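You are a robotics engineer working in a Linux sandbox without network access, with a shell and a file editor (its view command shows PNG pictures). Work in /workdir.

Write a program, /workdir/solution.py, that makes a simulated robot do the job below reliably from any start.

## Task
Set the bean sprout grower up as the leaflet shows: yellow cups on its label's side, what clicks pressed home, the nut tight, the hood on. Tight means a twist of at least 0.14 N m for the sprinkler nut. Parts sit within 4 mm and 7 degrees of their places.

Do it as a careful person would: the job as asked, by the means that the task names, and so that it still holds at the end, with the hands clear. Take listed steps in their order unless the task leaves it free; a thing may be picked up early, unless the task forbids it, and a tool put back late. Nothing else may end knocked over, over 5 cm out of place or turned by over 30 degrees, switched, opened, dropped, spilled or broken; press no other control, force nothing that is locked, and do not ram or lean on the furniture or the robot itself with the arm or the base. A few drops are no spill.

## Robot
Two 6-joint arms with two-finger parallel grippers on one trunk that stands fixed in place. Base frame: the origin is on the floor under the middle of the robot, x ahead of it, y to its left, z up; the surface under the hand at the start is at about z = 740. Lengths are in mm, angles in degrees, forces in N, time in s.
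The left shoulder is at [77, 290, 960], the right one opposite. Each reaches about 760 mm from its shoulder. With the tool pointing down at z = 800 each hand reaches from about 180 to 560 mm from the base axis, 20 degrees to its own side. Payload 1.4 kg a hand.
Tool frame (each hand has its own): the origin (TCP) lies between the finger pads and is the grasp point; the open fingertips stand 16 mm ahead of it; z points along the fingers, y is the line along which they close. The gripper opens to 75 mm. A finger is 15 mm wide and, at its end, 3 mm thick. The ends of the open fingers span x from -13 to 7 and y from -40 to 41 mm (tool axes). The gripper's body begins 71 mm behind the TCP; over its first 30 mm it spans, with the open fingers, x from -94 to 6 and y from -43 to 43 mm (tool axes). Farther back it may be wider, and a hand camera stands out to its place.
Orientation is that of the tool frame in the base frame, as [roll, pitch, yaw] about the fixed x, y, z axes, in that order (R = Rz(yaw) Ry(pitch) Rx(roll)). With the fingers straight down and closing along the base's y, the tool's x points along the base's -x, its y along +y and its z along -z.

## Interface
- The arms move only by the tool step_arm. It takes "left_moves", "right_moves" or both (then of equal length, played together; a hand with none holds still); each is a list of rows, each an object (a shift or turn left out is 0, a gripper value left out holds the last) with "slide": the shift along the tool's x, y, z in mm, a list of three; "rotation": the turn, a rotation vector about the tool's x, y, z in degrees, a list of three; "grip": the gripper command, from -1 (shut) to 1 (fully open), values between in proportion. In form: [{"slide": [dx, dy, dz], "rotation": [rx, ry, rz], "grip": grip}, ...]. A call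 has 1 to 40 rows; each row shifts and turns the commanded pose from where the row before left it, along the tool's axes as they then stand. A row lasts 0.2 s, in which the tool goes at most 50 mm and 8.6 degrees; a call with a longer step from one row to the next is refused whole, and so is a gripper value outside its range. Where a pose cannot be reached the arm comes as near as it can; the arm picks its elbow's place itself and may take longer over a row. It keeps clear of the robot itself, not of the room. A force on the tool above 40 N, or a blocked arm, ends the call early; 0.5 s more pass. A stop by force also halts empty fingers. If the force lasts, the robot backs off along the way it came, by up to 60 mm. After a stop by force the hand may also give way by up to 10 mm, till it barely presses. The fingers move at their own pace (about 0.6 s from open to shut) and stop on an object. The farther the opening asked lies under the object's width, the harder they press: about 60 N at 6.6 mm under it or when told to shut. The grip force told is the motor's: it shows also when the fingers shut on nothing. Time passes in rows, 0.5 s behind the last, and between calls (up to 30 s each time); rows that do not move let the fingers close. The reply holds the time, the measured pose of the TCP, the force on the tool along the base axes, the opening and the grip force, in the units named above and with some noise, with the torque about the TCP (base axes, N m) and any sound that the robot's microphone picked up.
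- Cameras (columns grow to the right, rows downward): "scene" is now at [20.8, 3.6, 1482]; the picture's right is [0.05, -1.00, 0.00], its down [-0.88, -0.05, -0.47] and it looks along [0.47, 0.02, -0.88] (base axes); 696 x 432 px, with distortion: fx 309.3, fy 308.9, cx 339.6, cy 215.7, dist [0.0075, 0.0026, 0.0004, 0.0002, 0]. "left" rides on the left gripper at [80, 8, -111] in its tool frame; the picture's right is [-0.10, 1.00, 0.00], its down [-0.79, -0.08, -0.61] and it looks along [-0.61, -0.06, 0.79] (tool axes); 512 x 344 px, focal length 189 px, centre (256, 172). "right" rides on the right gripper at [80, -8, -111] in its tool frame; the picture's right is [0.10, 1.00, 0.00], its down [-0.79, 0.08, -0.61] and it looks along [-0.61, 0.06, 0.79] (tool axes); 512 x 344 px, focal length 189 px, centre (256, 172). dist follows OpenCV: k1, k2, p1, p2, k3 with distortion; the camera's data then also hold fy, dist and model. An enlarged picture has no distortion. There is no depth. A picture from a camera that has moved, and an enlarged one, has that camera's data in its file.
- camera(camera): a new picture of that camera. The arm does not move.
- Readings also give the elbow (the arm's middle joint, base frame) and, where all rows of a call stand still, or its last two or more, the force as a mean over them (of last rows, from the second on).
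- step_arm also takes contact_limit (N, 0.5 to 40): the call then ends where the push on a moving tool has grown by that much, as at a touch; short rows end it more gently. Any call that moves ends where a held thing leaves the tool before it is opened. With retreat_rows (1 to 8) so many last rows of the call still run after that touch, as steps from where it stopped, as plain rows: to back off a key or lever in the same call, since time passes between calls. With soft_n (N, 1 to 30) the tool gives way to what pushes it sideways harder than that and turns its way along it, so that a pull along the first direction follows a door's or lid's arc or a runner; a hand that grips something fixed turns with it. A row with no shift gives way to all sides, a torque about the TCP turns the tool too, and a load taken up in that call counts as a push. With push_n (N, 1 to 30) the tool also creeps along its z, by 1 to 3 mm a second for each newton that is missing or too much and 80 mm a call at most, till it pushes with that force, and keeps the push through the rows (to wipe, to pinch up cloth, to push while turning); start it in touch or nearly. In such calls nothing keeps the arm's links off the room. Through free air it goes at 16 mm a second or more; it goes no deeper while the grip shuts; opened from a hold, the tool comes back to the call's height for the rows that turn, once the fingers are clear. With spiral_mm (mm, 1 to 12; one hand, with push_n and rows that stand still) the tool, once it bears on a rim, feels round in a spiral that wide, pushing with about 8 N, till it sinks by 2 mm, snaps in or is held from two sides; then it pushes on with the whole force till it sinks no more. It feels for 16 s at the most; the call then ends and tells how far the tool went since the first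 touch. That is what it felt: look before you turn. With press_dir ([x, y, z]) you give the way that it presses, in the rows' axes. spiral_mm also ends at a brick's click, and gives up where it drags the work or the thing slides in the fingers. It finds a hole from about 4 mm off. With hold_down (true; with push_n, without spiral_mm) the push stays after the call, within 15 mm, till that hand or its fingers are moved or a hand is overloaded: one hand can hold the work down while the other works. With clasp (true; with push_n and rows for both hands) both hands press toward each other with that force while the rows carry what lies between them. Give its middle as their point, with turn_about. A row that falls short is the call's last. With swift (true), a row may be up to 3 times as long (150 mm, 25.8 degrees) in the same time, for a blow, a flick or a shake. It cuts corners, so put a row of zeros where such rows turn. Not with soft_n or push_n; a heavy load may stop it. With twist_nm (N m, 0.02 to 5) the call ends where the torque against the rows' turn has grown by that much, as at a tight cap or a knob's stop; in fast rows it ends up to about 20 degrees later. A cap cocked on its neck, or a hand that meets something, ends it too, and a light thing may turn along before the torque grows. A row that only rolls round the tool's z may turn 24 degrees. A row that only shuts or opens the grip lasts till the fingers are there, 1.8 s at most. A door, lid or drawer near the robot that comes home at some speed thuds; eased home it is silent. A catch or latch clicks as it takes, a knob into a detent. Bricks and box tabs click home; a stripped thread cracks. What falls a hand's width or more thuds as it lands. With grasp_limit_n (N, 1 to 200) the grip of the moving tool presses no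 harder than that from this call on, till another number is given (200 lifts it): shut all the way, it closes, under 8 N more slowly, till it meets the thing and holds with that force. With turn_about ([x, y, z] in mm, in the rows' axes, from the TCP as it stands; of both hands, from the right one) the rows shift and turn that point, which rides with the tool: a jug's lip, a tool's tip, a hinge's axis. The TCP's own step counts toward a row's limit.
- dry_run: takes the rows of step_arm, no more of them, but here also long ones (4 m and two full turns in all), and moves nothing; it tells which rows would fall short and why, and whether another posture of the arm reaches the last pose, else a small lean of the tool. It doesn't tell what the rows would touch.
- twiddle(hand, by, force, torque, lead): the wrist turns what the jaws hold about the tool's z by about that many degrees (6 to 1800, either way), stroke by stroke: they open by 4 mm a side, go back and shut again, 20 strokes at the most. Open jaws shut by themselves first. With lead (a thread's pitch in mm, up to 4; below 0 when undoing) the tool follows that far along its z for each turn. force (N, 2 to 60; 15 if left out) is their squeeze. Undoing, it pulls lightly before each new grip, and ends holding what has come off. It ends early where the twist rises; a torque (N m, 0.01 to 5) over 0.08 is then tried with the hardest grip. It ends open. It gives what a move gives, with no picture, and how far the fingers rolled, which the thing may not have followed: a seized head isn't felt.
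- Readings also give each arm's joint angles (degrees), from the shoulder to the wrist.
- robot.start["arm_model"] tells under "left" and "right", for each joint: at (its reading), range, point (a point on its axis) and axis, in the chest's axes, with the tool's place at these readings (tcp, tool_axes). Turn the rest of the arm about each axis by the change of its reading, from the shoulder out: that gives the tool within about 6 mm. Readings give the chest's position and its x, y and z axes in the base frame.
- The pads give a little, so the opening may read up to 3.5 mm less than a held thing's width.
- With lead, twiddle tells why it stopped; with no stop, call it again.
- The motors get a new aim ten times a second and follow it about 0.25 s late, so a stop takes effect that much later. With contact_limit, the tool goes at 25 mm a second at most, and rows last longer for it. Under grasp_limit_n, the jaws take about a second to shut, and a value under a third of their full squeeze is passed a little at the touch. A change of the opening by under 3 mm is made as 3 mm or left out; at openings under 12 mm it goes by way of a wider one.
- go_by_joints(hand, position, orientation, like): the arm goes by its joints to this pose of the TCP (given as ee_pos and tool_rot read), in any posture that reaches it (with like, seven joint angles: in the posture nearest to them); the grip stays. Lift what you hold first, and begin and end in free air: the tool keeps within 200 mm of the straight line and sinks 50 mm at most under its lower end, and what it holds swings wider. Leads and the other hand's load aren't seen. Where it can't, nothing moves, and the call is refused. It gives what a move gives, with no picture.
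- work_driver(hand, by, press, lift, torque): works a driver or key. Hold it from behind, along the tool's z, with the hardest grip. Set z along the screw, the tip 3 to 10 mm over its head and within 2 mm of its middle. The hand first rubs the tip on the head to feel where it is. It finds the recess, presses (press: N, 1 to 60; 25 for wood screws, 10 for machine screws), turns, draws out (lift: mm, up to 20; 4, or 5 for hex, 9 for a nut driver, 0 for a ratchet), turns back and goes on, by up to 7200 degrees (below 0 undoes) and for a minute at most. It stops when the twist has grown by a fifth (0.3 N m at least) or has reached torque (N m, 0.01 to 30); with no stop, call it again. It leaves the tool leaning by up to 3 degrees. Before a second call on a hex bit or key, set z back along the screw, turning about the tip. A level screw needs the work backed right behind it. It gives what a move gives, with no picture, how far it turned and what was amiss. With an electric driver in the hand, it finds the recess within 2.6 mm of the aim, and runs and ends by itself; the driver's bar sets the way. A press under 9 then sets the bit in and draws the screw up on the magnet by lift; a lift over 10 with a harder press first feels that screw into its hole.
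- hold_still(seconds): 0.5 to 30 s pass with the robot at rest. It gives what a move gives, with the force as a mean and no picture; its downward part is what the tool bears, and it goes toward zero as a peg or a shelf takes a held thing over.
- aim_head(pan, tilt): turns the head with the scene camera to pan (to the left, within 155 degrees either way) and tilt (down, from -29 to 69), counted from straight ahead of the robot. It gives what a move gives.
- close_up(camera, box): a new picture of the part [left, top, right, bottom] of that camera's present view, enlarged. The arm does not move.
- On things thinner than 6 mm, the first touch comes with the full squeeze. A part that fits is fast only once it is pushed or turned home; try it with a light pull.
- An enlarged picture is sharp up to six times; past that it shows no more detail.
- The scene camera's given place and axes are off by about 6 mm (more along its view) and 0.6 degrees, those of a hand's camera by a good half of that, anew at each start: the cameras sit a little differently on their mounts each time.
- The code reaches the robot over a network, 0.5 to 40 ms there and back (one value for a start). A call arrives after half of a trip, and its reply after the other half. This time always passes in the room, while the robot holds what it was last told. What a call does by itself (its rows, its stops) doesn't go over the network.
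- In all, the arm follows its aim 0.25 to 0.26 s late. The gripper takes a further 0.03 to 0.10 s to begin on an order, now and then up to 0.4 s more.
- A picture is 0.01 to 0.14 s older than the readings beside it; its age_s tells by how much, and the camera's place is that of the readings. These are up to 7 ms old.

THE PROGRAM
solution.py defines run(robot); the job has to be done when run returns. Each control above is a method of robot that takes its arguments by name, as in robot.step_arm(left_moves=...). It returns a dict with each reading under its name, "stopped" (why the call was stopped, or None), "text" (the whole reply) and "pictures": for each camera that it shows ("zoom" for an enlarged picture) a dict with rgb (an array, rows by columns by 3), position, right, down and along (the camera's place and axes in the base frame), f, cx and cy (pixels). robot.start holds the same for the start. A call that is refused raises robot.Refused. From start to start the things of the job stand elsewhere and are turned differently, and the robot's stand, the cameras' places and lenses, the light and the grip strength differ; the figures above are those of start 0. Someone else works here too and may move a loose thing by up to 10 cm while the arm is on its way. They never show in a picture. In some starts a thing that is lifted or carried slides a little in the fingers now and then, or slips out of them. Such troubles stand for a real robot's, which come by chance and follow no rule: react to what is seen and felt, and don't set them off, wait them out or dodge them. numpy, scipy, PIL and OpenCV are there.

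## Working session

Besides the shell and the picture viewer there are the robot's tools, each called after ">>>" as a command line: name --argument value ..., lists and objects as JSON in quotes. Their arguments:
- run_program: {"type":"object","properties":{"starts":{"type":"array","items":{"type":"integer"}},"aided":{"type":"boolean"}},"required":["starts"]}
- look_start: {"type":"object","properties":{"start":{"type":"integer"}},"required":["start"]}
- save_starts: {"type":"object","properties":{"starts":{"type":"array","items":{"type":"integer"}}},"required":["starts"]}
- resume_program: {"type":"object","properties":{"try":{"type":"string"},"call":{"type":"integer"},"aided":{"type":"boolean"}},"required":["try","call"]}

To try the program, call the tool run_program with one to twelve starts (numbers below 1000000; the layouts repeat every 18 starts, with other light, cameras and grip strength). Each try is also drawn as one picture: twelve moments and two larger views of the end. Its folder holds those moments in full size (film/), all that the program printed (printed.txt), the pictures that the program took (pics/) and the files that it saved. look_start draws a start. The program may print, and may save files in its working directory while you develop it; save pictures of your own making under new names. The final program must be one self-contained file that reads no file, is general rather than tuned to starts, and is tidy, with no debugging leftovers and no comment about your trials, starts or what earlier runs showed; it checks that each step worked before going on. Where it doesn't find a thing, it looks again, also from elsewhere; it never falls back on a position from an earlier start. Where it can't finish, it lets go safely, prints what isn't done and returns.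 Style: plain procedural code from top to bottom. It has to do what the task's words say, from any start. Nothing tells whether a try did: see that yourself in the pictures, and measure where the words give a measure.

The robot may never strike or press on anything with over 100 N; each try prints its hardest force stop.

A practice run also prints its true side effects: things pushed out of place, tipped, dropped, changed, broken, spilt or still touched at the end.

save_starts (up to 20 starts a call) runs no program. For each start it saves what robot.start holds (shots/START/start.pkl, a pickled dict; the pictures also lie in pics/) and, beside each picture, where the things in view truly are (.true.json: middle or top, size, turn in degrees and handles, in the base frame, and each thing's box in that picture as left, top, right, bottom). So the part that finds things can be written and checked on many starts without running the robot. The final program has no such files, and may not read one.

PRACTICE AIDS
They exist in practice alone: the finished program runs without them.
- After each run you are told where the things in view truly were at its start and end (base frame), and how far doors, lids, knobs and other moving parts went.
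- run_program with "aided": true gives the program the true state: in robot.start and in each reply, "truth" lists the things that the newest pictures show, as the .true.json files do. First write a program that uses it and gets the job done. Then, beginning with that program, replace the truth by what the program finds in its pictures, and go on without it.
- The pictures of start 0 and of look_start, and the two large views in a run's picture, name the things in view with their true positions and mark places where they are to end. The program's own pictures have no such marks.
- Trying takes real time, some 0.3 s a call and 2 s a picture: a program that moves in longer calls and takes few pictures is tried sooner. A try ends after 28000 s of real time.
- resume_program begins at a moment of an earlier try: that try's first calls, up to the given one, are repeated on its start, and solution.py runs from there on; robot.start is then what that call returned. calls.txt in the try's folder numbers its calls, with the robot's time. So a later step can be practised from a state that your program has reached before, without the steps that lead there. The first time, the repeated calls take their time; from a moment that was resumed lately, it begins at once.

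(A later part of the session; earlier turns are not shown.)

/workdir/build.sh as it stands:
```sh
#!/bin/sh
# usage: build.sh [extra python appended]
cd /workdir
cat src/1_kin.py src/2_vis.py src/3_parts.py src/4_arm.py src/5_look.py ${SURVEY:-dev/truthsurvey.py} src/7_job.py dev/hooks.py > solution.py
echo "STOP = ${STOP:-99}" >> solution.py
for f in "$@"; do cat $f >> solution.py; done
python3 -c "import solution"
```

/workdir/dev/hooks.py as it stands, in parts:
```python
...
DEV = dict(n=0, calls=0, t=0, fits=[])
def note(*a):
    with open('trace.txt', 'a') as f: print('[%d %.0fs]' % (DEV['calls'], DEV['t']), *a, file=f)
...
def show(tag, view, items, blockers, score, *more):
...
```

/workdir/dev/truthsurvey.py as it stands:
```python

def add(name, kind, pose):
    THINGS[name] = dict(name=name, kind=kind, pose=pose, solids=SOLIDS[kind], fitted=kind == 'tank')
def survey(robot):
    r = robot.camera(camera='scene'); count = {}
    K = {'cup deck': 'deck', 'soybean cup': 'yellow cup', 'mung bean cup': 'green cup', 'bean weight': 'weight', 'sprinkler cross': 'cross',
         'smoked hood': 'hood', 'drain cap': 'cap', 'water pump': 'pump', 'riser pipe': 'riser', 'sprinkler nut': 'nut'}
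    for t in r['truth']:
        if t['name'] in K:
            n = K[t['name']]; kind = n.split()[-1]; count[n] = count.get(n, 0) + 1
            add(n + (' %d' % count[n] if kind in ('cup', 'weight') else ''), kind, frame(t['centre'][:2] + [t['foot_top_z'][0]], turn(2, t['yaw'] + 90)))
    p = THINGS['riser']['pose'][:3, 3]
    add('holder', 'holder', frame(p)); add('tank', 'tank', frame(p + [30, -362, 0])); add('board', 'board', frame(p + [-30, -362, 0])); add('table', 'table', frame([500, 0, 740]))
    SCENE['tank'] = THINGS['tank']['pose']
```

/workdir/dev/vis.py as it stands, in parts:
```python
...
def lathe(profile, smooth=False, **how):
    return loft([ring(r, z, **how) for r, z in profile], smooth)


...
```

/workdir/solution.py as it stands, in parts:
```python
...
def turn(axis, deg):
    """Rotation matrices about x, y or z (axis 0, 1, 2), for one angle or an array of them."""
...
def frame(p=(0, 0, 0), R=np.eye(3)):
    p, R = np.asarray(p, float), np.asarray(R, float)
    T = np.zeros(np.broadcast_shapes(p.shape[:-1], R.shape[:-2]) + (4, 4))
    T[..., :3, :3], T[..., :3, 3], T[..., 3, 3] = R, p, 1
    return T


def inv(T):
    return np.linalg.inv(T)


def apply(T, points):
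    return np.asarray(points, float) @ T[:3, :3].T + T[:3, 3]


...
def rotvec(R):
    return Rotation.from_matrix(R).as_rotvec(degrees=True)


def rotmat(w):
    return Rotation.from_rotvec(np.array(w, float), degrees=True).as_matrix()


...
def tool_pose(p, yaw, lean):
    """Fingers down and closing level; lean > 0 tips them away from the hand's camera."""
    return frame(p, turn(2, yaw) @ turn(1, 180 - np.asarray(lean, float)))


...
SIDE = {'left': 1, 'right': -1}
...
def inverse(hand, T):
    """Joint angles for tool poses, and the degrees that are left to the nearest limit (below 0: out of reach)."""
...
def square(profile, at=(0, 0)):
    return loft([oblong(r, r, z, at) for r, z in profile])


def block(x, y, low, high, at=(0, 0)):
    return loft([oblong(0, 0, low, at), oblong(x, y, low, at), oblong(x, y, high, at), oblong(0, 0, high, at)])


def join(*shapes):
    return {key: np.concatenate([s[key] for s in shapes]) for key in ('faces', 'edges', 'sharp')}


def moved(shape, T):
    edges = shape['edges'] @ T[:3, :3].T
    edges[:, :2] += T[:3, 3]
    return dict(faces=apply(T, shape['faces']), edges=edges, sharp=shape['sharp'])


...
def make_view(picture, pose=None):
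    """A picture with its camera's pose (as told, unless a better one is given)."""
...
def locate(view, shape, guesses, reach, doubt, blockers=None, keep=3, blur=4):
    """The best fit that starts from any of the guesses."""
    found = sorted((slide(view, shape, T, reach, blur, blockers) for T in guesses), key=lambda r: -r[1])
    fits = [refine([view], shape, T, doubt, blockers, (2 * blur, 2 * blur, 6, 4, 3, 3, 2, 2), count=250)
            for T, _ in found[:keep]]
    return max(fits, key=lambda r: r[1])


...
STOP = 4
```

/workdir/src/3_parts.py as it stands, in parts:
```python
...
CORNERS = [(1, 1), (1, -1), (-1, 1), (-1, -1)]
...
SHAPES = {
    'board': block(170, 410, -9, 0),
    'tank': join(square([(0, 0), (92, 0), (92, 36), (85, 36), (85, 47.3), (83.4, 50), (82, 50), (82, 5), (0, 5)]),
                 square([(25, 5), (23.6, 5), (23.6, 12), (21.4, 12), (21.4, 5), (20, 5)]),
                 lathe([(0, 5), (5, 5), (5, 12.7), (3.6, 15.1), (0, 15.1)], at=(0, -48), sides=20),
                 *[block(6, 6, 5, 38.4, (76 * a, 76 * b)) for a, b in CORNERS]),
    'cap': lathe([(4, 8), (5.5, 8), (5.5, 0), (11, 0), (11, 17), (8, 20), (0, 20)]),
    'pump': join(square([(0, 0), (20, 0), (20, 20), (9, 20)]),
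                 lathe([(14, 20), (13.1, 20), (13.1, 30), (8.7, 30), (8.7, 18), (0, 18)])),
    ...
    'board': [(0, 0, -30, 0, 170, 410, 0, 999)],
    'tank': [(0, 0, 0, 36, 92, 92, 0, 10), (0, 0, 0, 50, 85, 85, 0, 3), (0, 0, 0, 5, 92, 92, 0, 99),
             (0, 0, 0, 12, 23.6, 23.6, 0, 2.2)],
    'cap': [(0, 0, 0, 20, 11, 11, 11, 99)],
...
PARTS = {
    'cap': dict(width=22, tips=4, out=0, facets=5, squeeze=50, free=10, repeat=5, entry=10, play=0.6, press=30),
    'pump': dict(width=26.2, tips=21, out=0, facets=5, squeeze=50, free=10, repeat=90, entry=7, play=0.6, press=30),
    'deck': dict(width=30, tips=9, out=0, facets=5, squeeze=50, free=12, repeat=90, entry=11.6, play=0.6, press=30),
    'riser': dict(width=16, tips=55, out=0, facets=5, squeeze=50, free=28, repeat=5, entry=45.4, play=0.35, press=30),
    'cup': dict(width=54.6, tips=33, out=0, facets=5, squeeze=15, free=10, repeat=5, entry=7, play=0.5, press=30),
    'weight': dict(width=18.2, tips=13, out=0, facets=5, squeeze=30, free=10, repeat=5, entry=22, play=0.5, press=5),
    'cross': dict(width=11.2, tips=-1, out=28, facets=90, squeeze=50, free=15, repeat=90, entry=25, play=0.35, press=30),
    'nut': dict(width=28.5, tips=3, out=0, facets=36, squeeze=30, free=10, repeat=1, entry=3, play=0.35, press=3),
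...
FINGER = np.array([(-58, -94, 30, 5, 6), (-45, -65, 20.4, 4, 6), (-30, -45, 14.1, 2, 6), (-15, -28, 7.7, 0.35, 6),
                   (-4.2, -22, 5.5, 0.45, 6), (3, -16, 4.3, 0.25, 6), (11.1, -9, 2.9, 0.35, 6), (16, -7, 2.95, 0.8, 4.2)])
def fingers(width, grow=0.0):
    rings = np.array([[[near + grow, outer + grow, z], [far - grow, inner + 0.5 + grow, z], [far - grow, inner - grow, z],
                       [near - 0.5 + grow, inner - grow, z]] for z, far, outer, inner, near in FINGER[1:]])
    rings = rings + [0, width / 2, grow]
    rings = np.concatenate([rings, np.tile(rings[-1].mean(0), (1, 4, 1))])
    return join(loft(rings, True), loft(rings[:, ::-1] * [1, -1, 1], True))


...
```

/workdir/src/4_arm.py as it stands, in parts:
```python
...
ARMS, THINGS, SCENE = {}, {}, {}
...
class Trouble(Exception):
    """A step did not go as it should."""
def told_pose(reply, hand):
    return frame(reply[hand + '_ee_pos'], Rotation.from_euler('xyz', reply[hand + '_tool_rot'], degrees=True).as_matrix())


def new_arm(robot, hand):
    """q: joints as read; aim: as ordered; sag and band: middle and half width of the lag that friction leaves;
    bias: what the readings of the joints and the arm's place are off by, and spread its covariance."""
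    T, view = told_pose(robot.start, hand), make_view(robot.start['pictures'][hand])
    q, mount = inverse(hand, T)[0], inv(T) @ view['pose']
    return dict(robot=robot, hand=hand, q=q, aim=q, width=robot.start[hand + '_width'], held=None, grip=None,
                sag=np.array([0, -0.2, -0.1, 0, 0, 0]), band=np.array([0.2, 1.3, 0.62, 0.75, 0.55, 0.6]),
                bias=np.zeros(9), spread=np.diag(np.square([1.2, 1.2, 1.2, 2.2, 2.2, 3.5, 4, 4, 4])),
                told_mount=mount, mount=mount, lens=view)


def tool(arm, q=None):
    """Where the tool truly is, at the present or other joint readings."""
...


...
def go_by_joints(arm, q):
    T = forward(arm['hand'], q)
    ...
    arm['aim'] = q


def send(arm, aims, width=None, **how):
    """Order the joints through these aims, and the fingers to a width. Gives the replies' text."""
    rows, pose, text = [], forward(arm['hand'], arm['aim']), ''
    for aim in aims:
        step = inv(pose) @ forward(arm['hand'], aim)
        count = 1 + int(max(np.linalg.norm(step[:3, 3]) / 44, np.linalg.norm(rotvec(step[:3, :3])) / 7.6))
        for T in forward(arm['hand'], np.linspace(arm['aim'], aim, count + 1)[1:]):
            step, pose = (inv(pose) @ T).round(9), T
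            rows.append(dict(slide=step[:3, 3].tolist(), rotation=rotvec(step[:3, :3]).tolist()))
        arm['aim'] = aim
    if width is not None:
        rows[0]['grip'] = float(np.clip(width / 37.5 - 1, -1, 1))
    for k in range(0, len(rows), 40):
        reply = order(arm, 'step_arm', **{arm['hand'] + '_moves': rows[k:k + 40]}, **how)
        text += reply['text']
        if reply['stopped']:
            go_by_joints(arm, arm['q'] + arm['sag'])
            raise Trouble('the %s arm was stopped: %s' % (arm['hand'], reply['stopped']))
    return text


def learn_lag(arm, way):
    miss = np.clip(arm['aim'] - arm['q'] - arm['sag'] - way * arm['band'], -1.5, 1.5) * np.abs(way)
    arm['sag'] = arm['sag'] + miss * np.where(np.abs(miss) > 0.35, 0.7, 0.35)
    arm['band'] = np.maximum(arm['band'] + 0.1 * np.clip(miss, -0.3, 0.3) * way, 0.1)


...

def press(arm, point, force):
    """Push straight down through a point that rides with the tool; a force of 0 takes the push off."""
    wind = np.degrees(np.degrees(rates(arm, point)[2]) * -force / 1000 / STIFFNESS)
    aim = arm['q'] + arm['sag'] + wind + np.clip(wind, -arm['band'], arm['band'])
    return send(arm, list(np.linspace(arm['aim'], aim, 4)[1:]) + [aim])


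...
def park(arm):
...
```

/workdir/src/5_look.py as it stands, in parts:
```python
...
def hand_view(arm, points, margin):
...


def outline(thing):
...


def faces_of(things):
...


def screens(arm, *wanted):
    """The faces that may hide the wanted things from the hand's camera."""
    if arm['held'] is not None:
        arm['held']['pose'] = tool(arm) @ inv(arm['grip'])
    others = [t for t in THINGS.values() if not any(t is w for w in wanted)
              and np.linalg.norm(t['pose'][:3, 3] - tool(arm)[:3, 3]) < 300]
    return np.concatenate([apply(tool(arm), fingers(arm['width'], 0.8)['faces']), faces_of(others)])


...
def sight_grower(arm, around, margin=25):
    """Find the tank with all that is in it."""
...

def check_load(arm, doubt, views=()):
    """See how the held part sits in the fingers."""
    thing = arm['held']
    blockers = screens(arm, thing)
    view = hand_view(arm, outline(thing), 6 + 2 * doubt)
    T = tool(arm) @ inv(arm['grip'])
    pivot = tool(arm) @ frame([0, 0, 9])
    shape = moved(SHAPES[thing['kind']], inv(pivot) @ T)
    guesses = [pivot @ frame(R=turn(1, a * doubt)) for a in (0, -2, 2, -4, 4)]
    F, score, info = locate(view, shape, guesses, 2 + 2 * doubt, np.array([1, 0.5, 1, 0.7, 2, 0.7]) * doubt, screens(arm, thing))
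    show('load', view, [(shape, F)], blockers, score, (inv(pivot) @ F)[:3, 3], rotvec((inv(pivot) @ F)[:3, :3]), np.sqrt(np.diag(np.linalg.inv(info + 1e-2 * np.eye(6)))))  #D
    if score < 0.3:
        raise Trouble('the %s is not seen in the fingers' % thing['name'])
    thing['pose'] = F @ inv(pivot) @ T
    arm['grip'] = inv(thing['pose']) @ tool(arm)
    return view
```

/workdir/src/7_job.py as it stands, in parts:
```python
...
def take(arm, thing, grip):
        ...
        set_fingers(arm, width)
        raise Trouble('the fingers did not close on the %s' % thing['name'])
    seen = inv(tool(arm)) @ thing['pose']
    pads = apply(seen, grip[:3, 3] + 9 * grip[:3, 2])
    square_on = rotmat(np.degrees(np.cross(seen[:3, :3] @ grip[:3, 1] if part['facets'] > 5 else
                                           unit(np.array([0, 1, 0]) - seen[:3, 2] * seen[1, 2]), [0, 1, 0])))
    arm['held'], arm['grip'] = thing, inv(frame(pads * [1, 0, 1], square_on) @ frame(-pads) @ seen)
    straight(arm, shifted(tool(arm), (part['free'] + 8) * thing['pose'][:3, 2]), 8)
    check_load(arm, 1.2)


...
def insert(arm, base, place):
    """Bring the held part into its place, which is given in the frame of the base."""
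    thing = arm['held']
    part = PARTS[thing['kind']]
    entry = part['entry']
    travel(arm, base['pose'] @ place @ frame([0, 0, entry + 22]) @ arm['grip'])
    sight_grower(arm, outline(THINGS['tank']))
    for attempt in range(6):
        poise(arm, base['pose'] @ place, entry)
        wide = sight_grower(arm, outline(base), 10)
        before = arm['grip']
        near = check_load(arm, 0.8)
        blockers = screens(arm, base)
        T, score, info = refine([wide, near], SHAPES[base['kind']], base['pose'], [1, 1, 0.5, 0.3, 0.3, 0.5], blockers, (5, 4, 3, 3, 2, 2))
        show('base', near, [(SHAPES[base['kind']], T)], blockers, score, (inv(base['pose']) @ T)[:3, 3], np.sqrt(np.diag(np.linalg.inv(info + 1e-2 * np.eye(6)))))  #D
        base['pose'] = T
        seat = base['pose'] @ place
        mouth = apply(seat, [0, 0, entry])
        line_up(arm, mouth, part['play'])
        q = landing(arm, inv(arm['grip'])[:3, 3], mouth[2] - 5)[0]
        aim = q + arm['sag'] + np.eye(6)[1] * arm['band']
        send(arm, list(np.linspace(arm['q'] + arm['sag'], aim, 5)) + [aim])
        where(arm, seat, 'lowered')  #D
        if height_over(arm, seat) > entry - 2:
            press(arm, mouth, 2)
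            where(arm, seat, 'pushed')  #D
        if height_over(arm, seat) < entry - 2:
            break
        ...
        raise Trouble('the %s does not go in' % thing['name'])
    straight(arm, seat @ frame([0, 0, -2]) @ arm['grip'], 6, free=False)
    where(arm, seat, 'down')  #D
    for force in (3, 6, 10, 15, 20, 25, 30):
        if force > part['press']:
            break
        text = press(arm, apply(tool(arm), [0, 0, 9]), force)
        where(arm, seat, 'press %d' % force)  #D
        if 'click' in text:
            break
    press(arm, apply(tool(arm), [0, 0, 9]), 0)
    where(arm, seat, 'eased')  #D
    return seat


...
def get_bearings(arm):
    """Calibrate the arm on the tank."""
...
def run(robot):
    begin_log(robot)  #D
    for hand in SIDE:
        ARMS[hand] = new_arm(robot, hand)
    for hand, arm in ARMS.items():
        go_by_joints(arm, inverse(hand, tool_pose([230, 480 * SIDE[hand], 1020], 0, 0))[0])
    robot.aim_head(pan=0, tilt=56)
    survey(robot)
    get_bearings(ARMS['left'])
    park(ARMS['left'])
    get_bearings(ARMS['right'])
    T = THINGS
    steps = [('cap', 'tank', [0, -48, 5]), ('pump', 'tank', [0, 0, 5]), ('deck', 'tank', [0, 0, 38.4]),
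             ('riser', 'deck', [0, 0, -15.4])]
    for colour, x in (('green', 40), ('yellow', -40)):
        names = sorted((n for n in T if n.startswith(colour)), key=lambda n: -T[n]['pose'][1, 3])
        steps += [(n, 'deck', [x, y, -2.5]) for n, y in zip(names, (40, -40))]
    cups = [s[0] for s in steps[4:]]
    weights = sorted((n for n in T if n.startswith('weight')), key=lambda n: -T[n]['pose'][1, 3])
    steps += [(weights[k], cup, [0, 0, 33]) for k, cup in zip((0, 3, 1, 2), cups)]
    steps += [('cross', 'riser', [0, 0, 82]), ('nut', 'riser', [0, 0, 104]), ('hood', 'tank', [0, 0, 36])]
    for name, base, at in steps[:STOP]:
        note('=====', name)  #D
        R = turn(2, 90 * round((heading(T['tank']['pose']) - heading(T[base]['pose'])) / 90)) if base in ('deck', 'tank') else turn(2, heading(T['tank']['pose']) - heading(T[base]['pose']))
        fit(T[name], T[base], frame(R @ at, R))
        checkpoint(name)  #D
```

View /tmp/a.png

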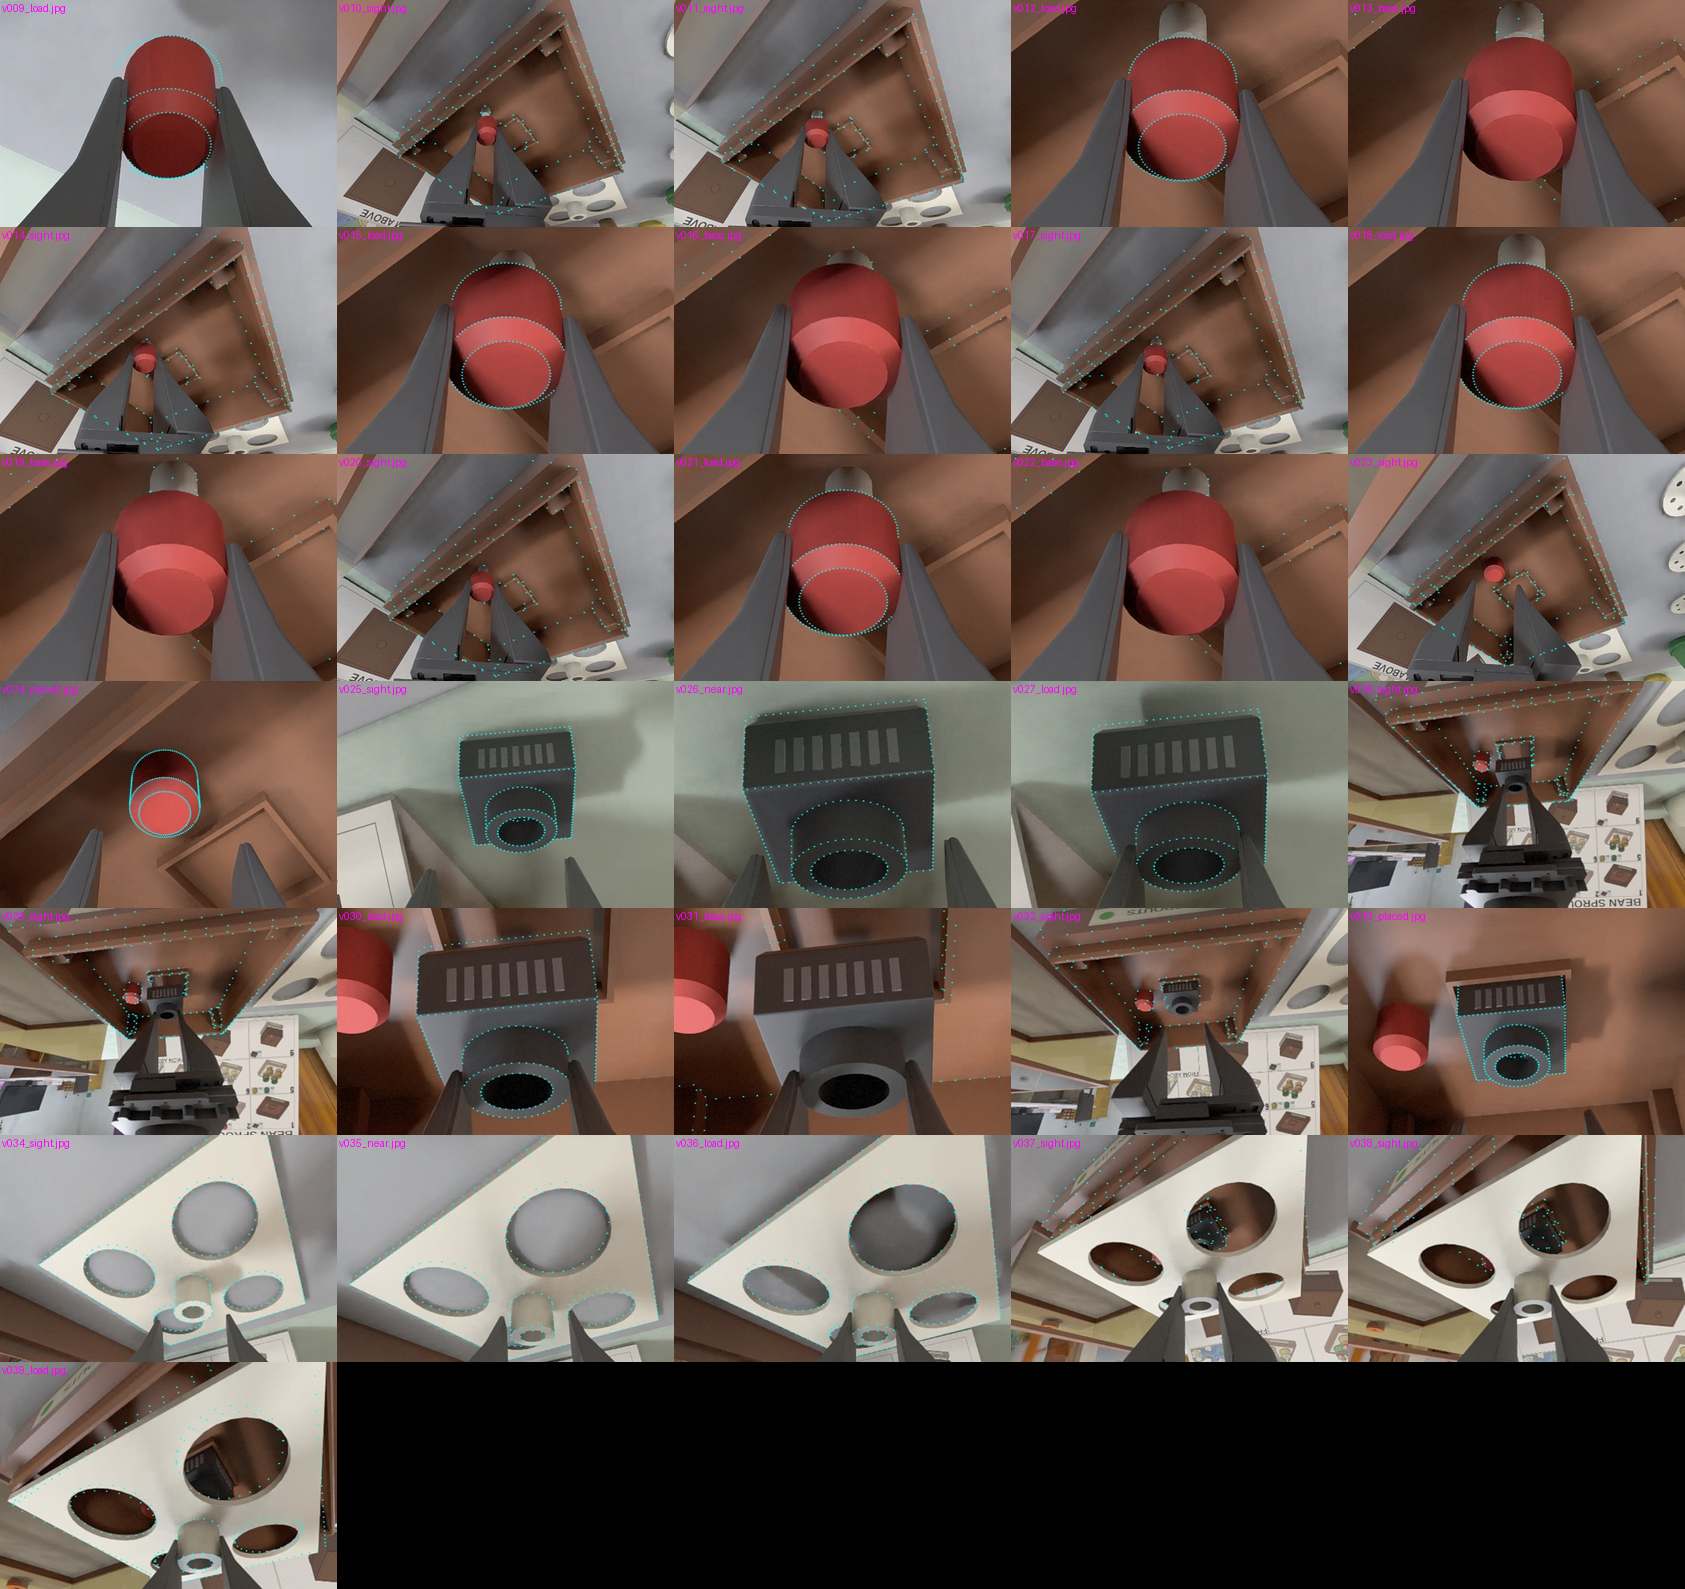

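```bash
cd /workdir
python3 - <<'E'
import re
def sub(path,a,b,n=1):
    s=open(path).read(); assert a in s,(path,a); open(path,'w').write(s.replace(a,b) if n==0 else s.replace(a,b,n))
sub('src/4_arm.py',"np.clip(wind, -arm['band'], arm['band'])","np.clip(4 * wind, -arm['band'], arm['band'])")
sub('src/4_arm.py',"text += reply['text']","text += str(reply.get('heard') or '')")
sub('src/4_arm.py',"Gives the replies' text.","Gives what was heard.")
sub('src/4_arm.py',"    learn_lag(arm, way)\n\n\ndef press","\n\ndef press")
sub('src/3_parts.py',"square([(0, 0), (20, 0), (20, 20), (9, 20)])","square([(0, 0), (18, 0), (20, 2), (20, 20), (9, 20)])")
sub('src/3_parts.py',"'cap': dict(width=22, tips=4, out=0, facets=5, squeeze=50","'cap': dict(width=22, tips=4, out=0, facets=5, squeeze=30")
sub('src/3_parts.py',"in FINGER[1:]])","in FINGER[int(grow == 0):]])")
sub('src/5_look.py',"apply(tool(arm), fingers(arm['width'], 0.8)['faces']), faces_of(others)]","apply(tool(arm), join(fingers(arm['width'], 0.8), block(50, 52, -101, -58, (-42, 0)))['faces']),\n                           faces_of(others)]")
s=open('src/5_look.py').read()
s=s[:s.index('def check_load')]+'''def check_load(arm):
    """See how the held part sits in the fingers; where it is not as it was, seek it more widely."""
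    thing, pads = arm['held'], frame([0, 0, 9])
    shape = moved(SHAPES[thing['kind']], inv(pads) @ inv(arm['grip']))
    axis, best = arm['grip'][2, :3], (None, 0)
    for doubt, count in ((1, 5), (4, 40)):
        arm['held']['pose'] = tool(arm) @ inv(arm['grip'])
        view, blockers = hand_view(arm, outline(thing), 4 + 4 * doubt), screens(arm, thing)
        draws = np.random.default_rng(0).normal(size=(count, 3)) * doubt * [1.5, 1.5, 0.5]
        guesses = [tool(arm) @ pads @ frame([0, 0, c], turn(1, a) @ rotmat(b * axis)) for a, b, c in [(0, 0, 0), *draws]]
        F, score, info = locate(view, shape, guesses, 4 * doubt, np.array([1, 0.5, 1, 0.7, 2, 1.5]) * doubt, blockers, 2 + doubt)
        slide = inv(tool(arm) @ pads) @ F
        show('load', view, [(shape, F)], blockers, score, slide[:3, 3], rotvec(slide[:3, :3]), np.sqrt(np.diag(np.linalg.inv(info + 1e-2 * np.eye(6)))), arm['width'], DEV['reply'][arm['hand'] + '_finger_force'])  #D
        if score > best[1] + 0.03:
            best = slide, score
        if score > 0.55:
            break
    if best[1] < 0.3:
        raise Trouble('the %s is not seen in the fingers' % thing['name'])
    arm['grip'] = arm['grip'] @ pads @ inv(best[0]) @ inv(pads)
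    thing['pose'] = tool(arm) @ inv(arm['grip'])
    return view
'''
open('src/5_look.py','w').write(s)
sub('src/7_job.py',"check_load(arm, 1.2)","check_load(arm)")
sub('src/7_job.py',"        before = arm['grip']\n        near = check_load(arm, 0.8)","        near = check_load(arm)")
sub('src/7_job.py',"    sight_grower(arm, outline(THINGS['tank']))\n    for attempt","    check_load(arm)\n    sight_grower(arm, outline(THINGS['tank']))\n    for attempt")
sub('src/7_job.py',"mouth[2] - 5)[0]","mouth[2] - 9)[0]")
sub('src/7_job.py',"if 'click' in text:","if text:")
sub('src/7_job.py',"[0, -48, 5]","[0, -48, 5.8]");sub('src/7_job.py',"[0, 0, 5])","[0, 0, 5.8])")
sub('src/3_parts.py',"entry=10, play=0.6","entry=9.3, play=0.8");sub('src/3_parts.py',"entry=7, play=0.6","entry=6.2, play=1.0")
sub('src/7_job.py',"""    for hand, arm in ARMS.items():
        go_by_joints(arm, inverse(hand, tool_pose([230, 480 * SIDE[hand], 1020], 0, 0))[0])
    robot.aim_head(pan=0, tilt=56)
    survey(robot)
    get_bearings(ARMS['left'])
    park(ARMS['left'])
    get_bearings(ARMS['right'])
""","""    if not resume(robot):
        for hand, arm in ARMS.items():
            go_by_joints(arm, inverse(hand, tool_pose([230, 480 * SIDE[hand], 1020], 0, 0))[0])
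        robot.aim_head(pan=0, tilt=56)
        survey(robot)
        get_bearings(ARMS['left'])
        park(ARMS['left'])
        get_bearings(ARMS['right'])
""")
sub('src/7_job.py',"        note('=====', name)  #D\n","        if T[name]['fitted']:\n            continue\n        note('=====', name)  #D\n")
sub('src/5_look.py',"told_mount","told_mount")
sub('src/4_arm.py',"""    T, view = told_pose(robot.start, hand), make_view(robot.start['pictures'][hand])""","""    T, view = told_pose(robot.start, hand), make_view(robot.start['pictures'][hand])""")
sub('src/7_job.py',"""    for hand in SIDE:
        ARMS[hand] = new_arm(robot, hand)
    if not resume(robot):
""","""    if not resume(robot):
        for hand in SIDE:
            ARMS[hand] = new_arm(robot, hand)
""")
E
cat >> dev/hooks.py <<'E'
STATE = None
def resume(robot):
    if STATE is None: return False
    import base64
    s = pickle.loads(base64.b64decode(STATE)); THINGS.update(s['things']); SCENE.update(s['scene']); SCENE['robot'] = robot; DEV['calls'] = s['calls']
    for h, a in s['arms'].items(): ARMS[h] = dict(a, robot=robot)
    return True
E
cat >> build.sh <<'E'
if [ -n "$STATE" ]; then echo "STATE = '$(base64 -w0 $STATE)'" >> solution.py; fi
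E
cat > dev/sub.py <<'E'
def sub(path,a,b,n=1):
    s=open(path).read(); assert a in s,(path,a); open(path,'w').write(s.replace(a,b) if n==0 else s.replace(a,b,n))
def swap(path,name,new):
    """replace a top-level def"""
    import re
    s=open(path).read(); m=re.search(r'^def %s\(.*?(?=^\S|\Z)'%name,s,re.S|re.M)
    m=re.search(r'^def %s\([^\n]*\n(?:(?:[ \t][^\n]*)?\n)*'%name,s,re.M); assert m,name
    open(path,'w').write(s[:m.start()]+(new.strip('\n')+'\n\n\n' if new.strip() else '')+s[m.end():])
E
ls runs/010_start1/*.pkl; STOP=13 STATE=runs/010_start1/state_0104_pump.pkl ./build.sh
```

```text
runs/010_start1/fits.pkl
runs/010_start1/state_0071_cap.pkl
runs/010_start1/state_0104_pump.pkl
```

>>> resume_program --try "010_start1" --call 104

```text
start 1: the program crashed; ended at 179 s after 25 calls; force stops 0; side effects: sprout deck is still touched; picture: runs/011_start1/film.png
truly, at the start (base frame, mm): cup deck middle [430.0, 225.0, 764.0], turned -90.0 degrees; soybean cup middle [322.0, 474.0, 767.0], turned -67.0 degrees; bean weight middle [257.0, 168.0, 764.0], turned -63.0 degrees; soybean cup middle [255.0, -160.0, 776.0], turned -90.0 degrees; bean weight middle [255.0, 78.0, 764.0], turned -90.0 degrees; mung bean cup middle [287.0, -250.0, 776.0], turned -13.0 degrees; bean weight middle [255.0, 1.0, 764.0], turned -90.0 degrees; mung bean cup middle [265.0, 291.0, 776.0], turned -123.0 degrees; bean weight middle [216.0, -71.0, 764.0], turned -149.0 degrees; sprinkler cross middle [255.0, -355.0, 762.0], turned -90.0 degrees; smoked hood middle [430.0, -222.0, 813.0], turned -90.0 degrees; drain cap middle [340.0, -355.0, 759.0], turned -90.0 degrees; water pump middle [588.0, 330.0, 755.0], turned -108.0 degrees; riser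 pipe middle [400.0, 362.0, 802.0], turned -90.0 degrees; sprinkler nut middle [470.0, -392.0, 756.0], turned -63.0 degrees; grey sprouter board middle [370.0, 0.0, 754.0], turned -90.0 degrees
truly, at the end (base frame, mm): cup deck middle [431.0, -1.0, 804.0], turned -90.0 degrees; soybean cup middle [322.0, 474.0, 767.0], turned -67.0 degrees; bean weight middle [257.0, 168.0, 764.0], turned -63.0 degrees; soybean cup middle [255.0, -160.0, 776.0], turned -90.0 degrees; bean weight middle [255.0, 78.0, 764.0], turned -90.0 degrees; mung bean cup middle [287.0, -250.0, 776.0], turned -13.0 degrees; bean weight middle [255.0, 1.0, 764.0], turned -90.0 degrees; mung bean cup middle [265.0, 291.0, 776.0], turned -123.0 degrees; bean weight middle [216.0, -71.0, 764.0], turned -149.0 degrees; sprinkler cross middle [255.0, -355.0, 762.0], turned -90.0 degrees; smoked hood middle [430.0, -222.0, 813.0], turned -90.0 degrees; drain cap middle [430.0, -48.0, 765.0], turned 18.0 degrees; water pump middle [430.0, 0.0, 770.0], turned -90.0 degrees; riser pipe middle [400.0, 362.0, 802.0], turned -90.0 degrees; sprinkler nut middle [470.0, -392.0, 756.0], turned -63.0 degrees; sprouter tank middle [430.0, 0.0, 774.0], turned -90.0 degrees
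Traceback (most recent call last):
  File "solution.py", line 1042, in run
    fit(T[name], T[base], frame(R @ at, R))
    ~~~^^^^^^^^^^^^^^^^^^^^^^^^^^^^^^^^^^^^
  File "solution.py", line 991, in fit
    insert(arm, base, place)
    ~~~~~~^^^^^^^^^^^^^^^^^^
  File "solution.py", line 962, in insert
    text = press(arm, apply(tool(arm), [0, 0, 9]), force)
  File "solution.py", line 584, in press
    return send(arm, list(np.linspace(arm['aim'], aim, 4)[1:]) + [aim])
  File "solution.py", line 536, in send
    raise Trouble('the %s arm was stopped: %s' % (arm['hand'], reply['stopped']))
<run_path>.Trouble: the left arm was stopped: stopped in row 4 (left hand): the arm was blocked; the commanded pose is now the measured one
```

```bash
cd /workdir && R=runs/011_start1; cat $R/trace.txt | cut -c1-190
```

```text
[104 0s] ===== deck
[104 0s] grip left deck lean 25 yaw 335 335 cost 111 59 52
[104 0s] grip right deck lean 40 yaw 40 40 cost 124 60 52
[104 0s] travel left [411.23 233.75 810.53] len 267 lack 0.1
[106 152s] v001 sight 0.67 [-1.87  1.53 -2.6 ] [ 0.   -0.03 -0.21] [4.45 3.79 2.58 1.09 1.14 2.1 ]
[108 154s] v002 near 0.66 [-0.45 -1.28  0.26] [ 0.98  3.59 -6.46]
[109 155s] miss [ 0.87  0.94 -0.48]
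[110 156s] width 28.5
[112 158s] v003 load 0.76 [-0.44 -0.04 -0.26] [ 0.07 -0.05 -0.09] [0.07 0.12 0.17 0.15 0.18 0.08] 28.5 52.3
[112 158s] travel left [424.59   1.03 846.43] len 297 lack 0.0
[114 162s] v004 load 0.73 [-0.88  0.22  0.41] [1.7  0.07 4.03] [0.08 0.14 0.18 0.16 0.18 0.09] 28.1 50.6
[115 162s] v005 sight 0.66 [2.07 0.16 0.61] [ 0.1  -0.13  0.21] [3.62 3.57 2.66 0.57 0.55 1.21]
[117 164s] v006 sight 0.70 [ 0.84  0.75 -0.07] [-0.87 -0.09 -0.04] [3.31 3.32 2.42 0.55 0.49 1.19]
[118 164s] v007 load 0.75 [ 0.03 -0.06 -0.03] [0.04 0.07 0.07] [0.09 0.14 0.18 0.17 0.19 0.09] 28.1 50.3
[118 164s] v008 base 0.69 [-0.13  0.04  0.08] [0.2  0.12 0.24 0.27 0.16 0.1 ]
[118 164s] line [-0.13  2.57] gap 6.9
[119 166s] line [0.18 0.54] gap 7.5
[120 168s] lowered [-1.68  0.16  5.14] [ 1.79  0.75 -0.16] F [-1.6, 0.9, 0.9] w 28.1 sag [ 0.16 -0.41 -0.31 -0.2   0.17  0.04]
[121 169s] down [ 0.66 -2.03  3.67] [-0.31 -0.37 -0.07] F [3.0, -4.0, 0.5] w 28.1 sag [ 0.16 -0.41 -0.31 -0.2   0.17  0.04]
[122 170s] press 3 [-0.64 -1.79  1.86] [-0.24 -0.17 -0.27] F [-1.0, -1.3, 4.2] w 28.1 sag [ 0.16 -0.41 -0.31 -0.2   0.17  0.04]
[123 172s] press 6 [-1.27 -1.62  1.16] [-0.12 -0.11 -0.32] F [-0.5, -2.1, 6.4] w 28.1 sag [ 0.16 -0.41 -0.31 -0.2   0.17  0.04]
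[124 173s] press 10 [-2.25 -1.24  0.06] [ 0.04  0.04 -0.38] F [-1.3, 0.5, 10.8] w 28.1 sag [ 0.16 -0.41 -0.31 -0.2   0.17  0.04]
[125 174s] press 15 [-3.46 -1.14 -0.85] [ 0.23  0.29 -0.53] F [0.4, -0.1, 18.2] w 28.1 sag [ 0.16 -0.41 -0.31 -0.2   0.17  0.04]
[126 176s] press 20 [-6.5   1.18 -3.84] [ 0.62  0.79 -0.65] F [0.3, -0.2, 21.6] w 28.1 sag [ 0.16 -0.41 -0.31 -0.2   0.17  0.04]
[127 177s] press 25 [-8.69  2.76 -8.94] [ 1.05  1.37 -0.66] F [-0.7, 0.0, 25.3] w 28.1 sag [ 0.16 -0.41 -0.31 -0.2   0.17  0.04]
[128 179s] REPLY step_arm stopped in row 4 (left hand): the arm was blocked; the commanded pose is now the measured one ['stops so far=1', 'stopped in row 4 (left hand)=the arm was blocked; 
[129 179s] REPLY go_by_joints None ['stops so far=1']
```

```bash
cd /workdir && python3 - <<'E'
exec(open('dev/sub.py').read())
sub('src/3_parts.py',"""    'tank': join(square([(0, 0), (92, 0), (92, 36), (85, 36), (85, 47.3), (83.4, 50), (82, 50), (82, 5), (0, 5)]),
                 square([(25, 5), (23.6, 5), (23.6, 12), (21.4, 12), (21.4, 5), (20, 5)]),
                 lathe([(0, 5), (5, 5), (5, 12.7), (3.6, 15.1), (0, 15.1)], at=(0, -48), sides=20),
                 *[block(6, 6, 5, 38.4, (76 * a, 76 * b)) for a, b in CORNERS]),""","""    'tank': join(square([(0, 0), (92, 0), (92, 37), (85, 37), (85, 48.3), (83.4, 51), (82, 51), (82, 6), (0, 6)]),
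                 square([(25, 6), (23.6, 6), (23.6, 13), (21.4, 13), (21.4, 6), (20, 6)]),
                 lathe([(0, 6), (5, 6), (5, 13.7), (3.6, 16.1), (0, 16.1)], at=(0, -48), sides=20),
                 *[block(6, 6, 6, 39.5, (76 * a, 76 * b)) for a, b in CORNERS]),""")
sub('src/3_parts.py',"""[(0, 0, 0, 36, 92, 92, 0, 10), (0, 0, 0, 50, 85, 85, 0, 3), (0, 0, 0, 5, 92, 92, 0, 99),
             (0, 0, 0, 12, 23.6, 23.6, 0, 2.2)]""","""[(0, 0, 0, 37, 92, 92, 0, 10), (0, 0, 0, 51, 85, 85, 0, 3), (0, 0, 0, 6, 92, 92, 0, 99),
             (0, 0, 0, 13, 23.6, 23.6, 0, 2.2)]""")
sub('src/3_parts.py',"entry=11.6, play=0.6, press=30","entry=11.5, play=1.0, press=3")
sub('src/3_parts.py',"entry=7, play=0.5, press=30","entry=7, play=0.6, press=20")
sub('src/3_parts.py',"entry=25, play=0.35, press=30","entry=25, play=0.5, press=20")
sub('src/3_parts.py',"entry=45.4, play=0.35","entry=45.4, play=0.5")
sub('src/7_job.py',"[0, -48, 5.8]","[0, -48, 6.5]");sub('src/7_job.py',"[0, 0, 5.8])","[0, 0, 6.5])");sub('src/7_job.py',"38.4","40");sub('src/7_job.py',"[0, 0, 36]","[0, 0, 37]")
E
STOP=13 STATE=runs/010_start1/state_0104_pump.pkl ./build.sh
```

```text
(no output)
```

>>> resume_program --try "010_start1" --call 104

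```text
start 1: the program crashed; ended at 221 s after 57 calls; force stops 0; side effects: sprout pipe is still touched; picture: runs/012_start1/film.png
truly, at the start (base frame, mm): cup deck middle [430.0, 225.0, 764.0], turned -90.0 degrees; soybean cup middle [322.0, 474.0, 767.0], turned -67.0 degrees; bean weight middle [257.0, 168.0, 764.0], turned -63.0 degrees; soybean cup middle [255.0, -160.0, 776.0], turned -90.0 degrees; bean weight middle [255.0, 78.0, 764.0], turned -90.0 degrees; mung bean cup middle [287.0, -250.0, 776.0], turned -13.0 degrees; bean weight middle [255.0, 1.0, 764.0], turned -90.0 degrees; mung bean cup middle [265.0, 291.0, 776.0], turned -123.0 degrees; bean weight middle [216.0, -71.0, 764.0], turned -149.0 degrees; sprinkler cross middle [255.0, -355.0, 762.0], turned -90.0 degrees; smoked hood middle [430.0, -222.0, 813.0], turned -90.0 degrees; drain cap middle [340.0, -355.0, 759.0], turned -90.0 degrees; water pump middle [588.0, 330.0, 755.0], turned -108.0 degrees; riser pipe middle [400.0, 362.0, 802.0], turned -90.0 degrees; sprinkler nut middle [470.0, -392.0, 756.0], turned -63.0 degrees; grey sprouter board middle [370.0, 0.0, 754.0], turned -90.0 degrees
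truly, at the end (base frame, mm): cup deck middle [429.0, 1.0, 804.0], turned -90.0 degrees; bean weight middle [257.0, 168.0, 764.0], turned -63.0 degrees; soybean cup middle [255.0, -160.0, 776.0], turned -90.0 degrees; bean weight middle [255.0, 78.0, 764.0], turned -90.0 degrees; mung bean cup middle [287.0, -250.0, 776.0], turned -13.0 degrees; bean weight middle [255.0, 1.0, 764.0], turned -90.0 degrees; mung bean cup middle [265.0, 291.0, 776.0], turned -123.0 degrees; bean weight middle [216.0, -71.0, 764.0], turned -149.0 degrees; sprinkler cross middle [255.0, -355.0, 762.0], turned -90.0 degrees; smoked hood middle [430.0, -222.0, 813.0], turned -90.0 degrees; drain cap middle [430.0, -48.0, 765.0], turned 18.0 degrees; water pump middle [430.0, 0.0, 770.0], turned -90.0 degrees; riser pipe middle [444.0, -10.0, 859.0], turned -137.0 degrees; sprinkler nut middle [470.0, -392.0, 756.0], turned -63.0 degrees; sprouter tank middle [430.0, 0.0, 774.0], turned -90.0 degrees; grey sprouter board middle [370.0, 0.0, 754.0], turned -90.0 degrees
Traceback (most recent call last):
  File "solution.py", line 1042, in run
    fit(T[name], T[base], frame(R @ at, R))
    ~~~^^^^^^^^^^^^^^^^^^^^^^^^^^^^^^^^^^^^
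  File "solution.py", line 991, in fit
    insert(arm, base, place)
    ~~~~~~^^^^^^^^^^^^^^^^^^
  File "solution.py", line 962, in insert
    text = press(arm, apply(tool(arm), [0, 0, 9]), force)
  File "solution.py", line 584, in press
    return send(arm, list(np.linspace(arm['aim'], aim, 4)[1:]) + [aim])
  File "solution.py", line 536, in send
    raise Trouble('the %s arm was stopped: %s' % (arm['hand'], reply['stopped']))
<run_path>.Trouble: the left arm was stopped: stopped in row 4 (left hand): the arm was blocked; the commanded pose is now the measured one
```

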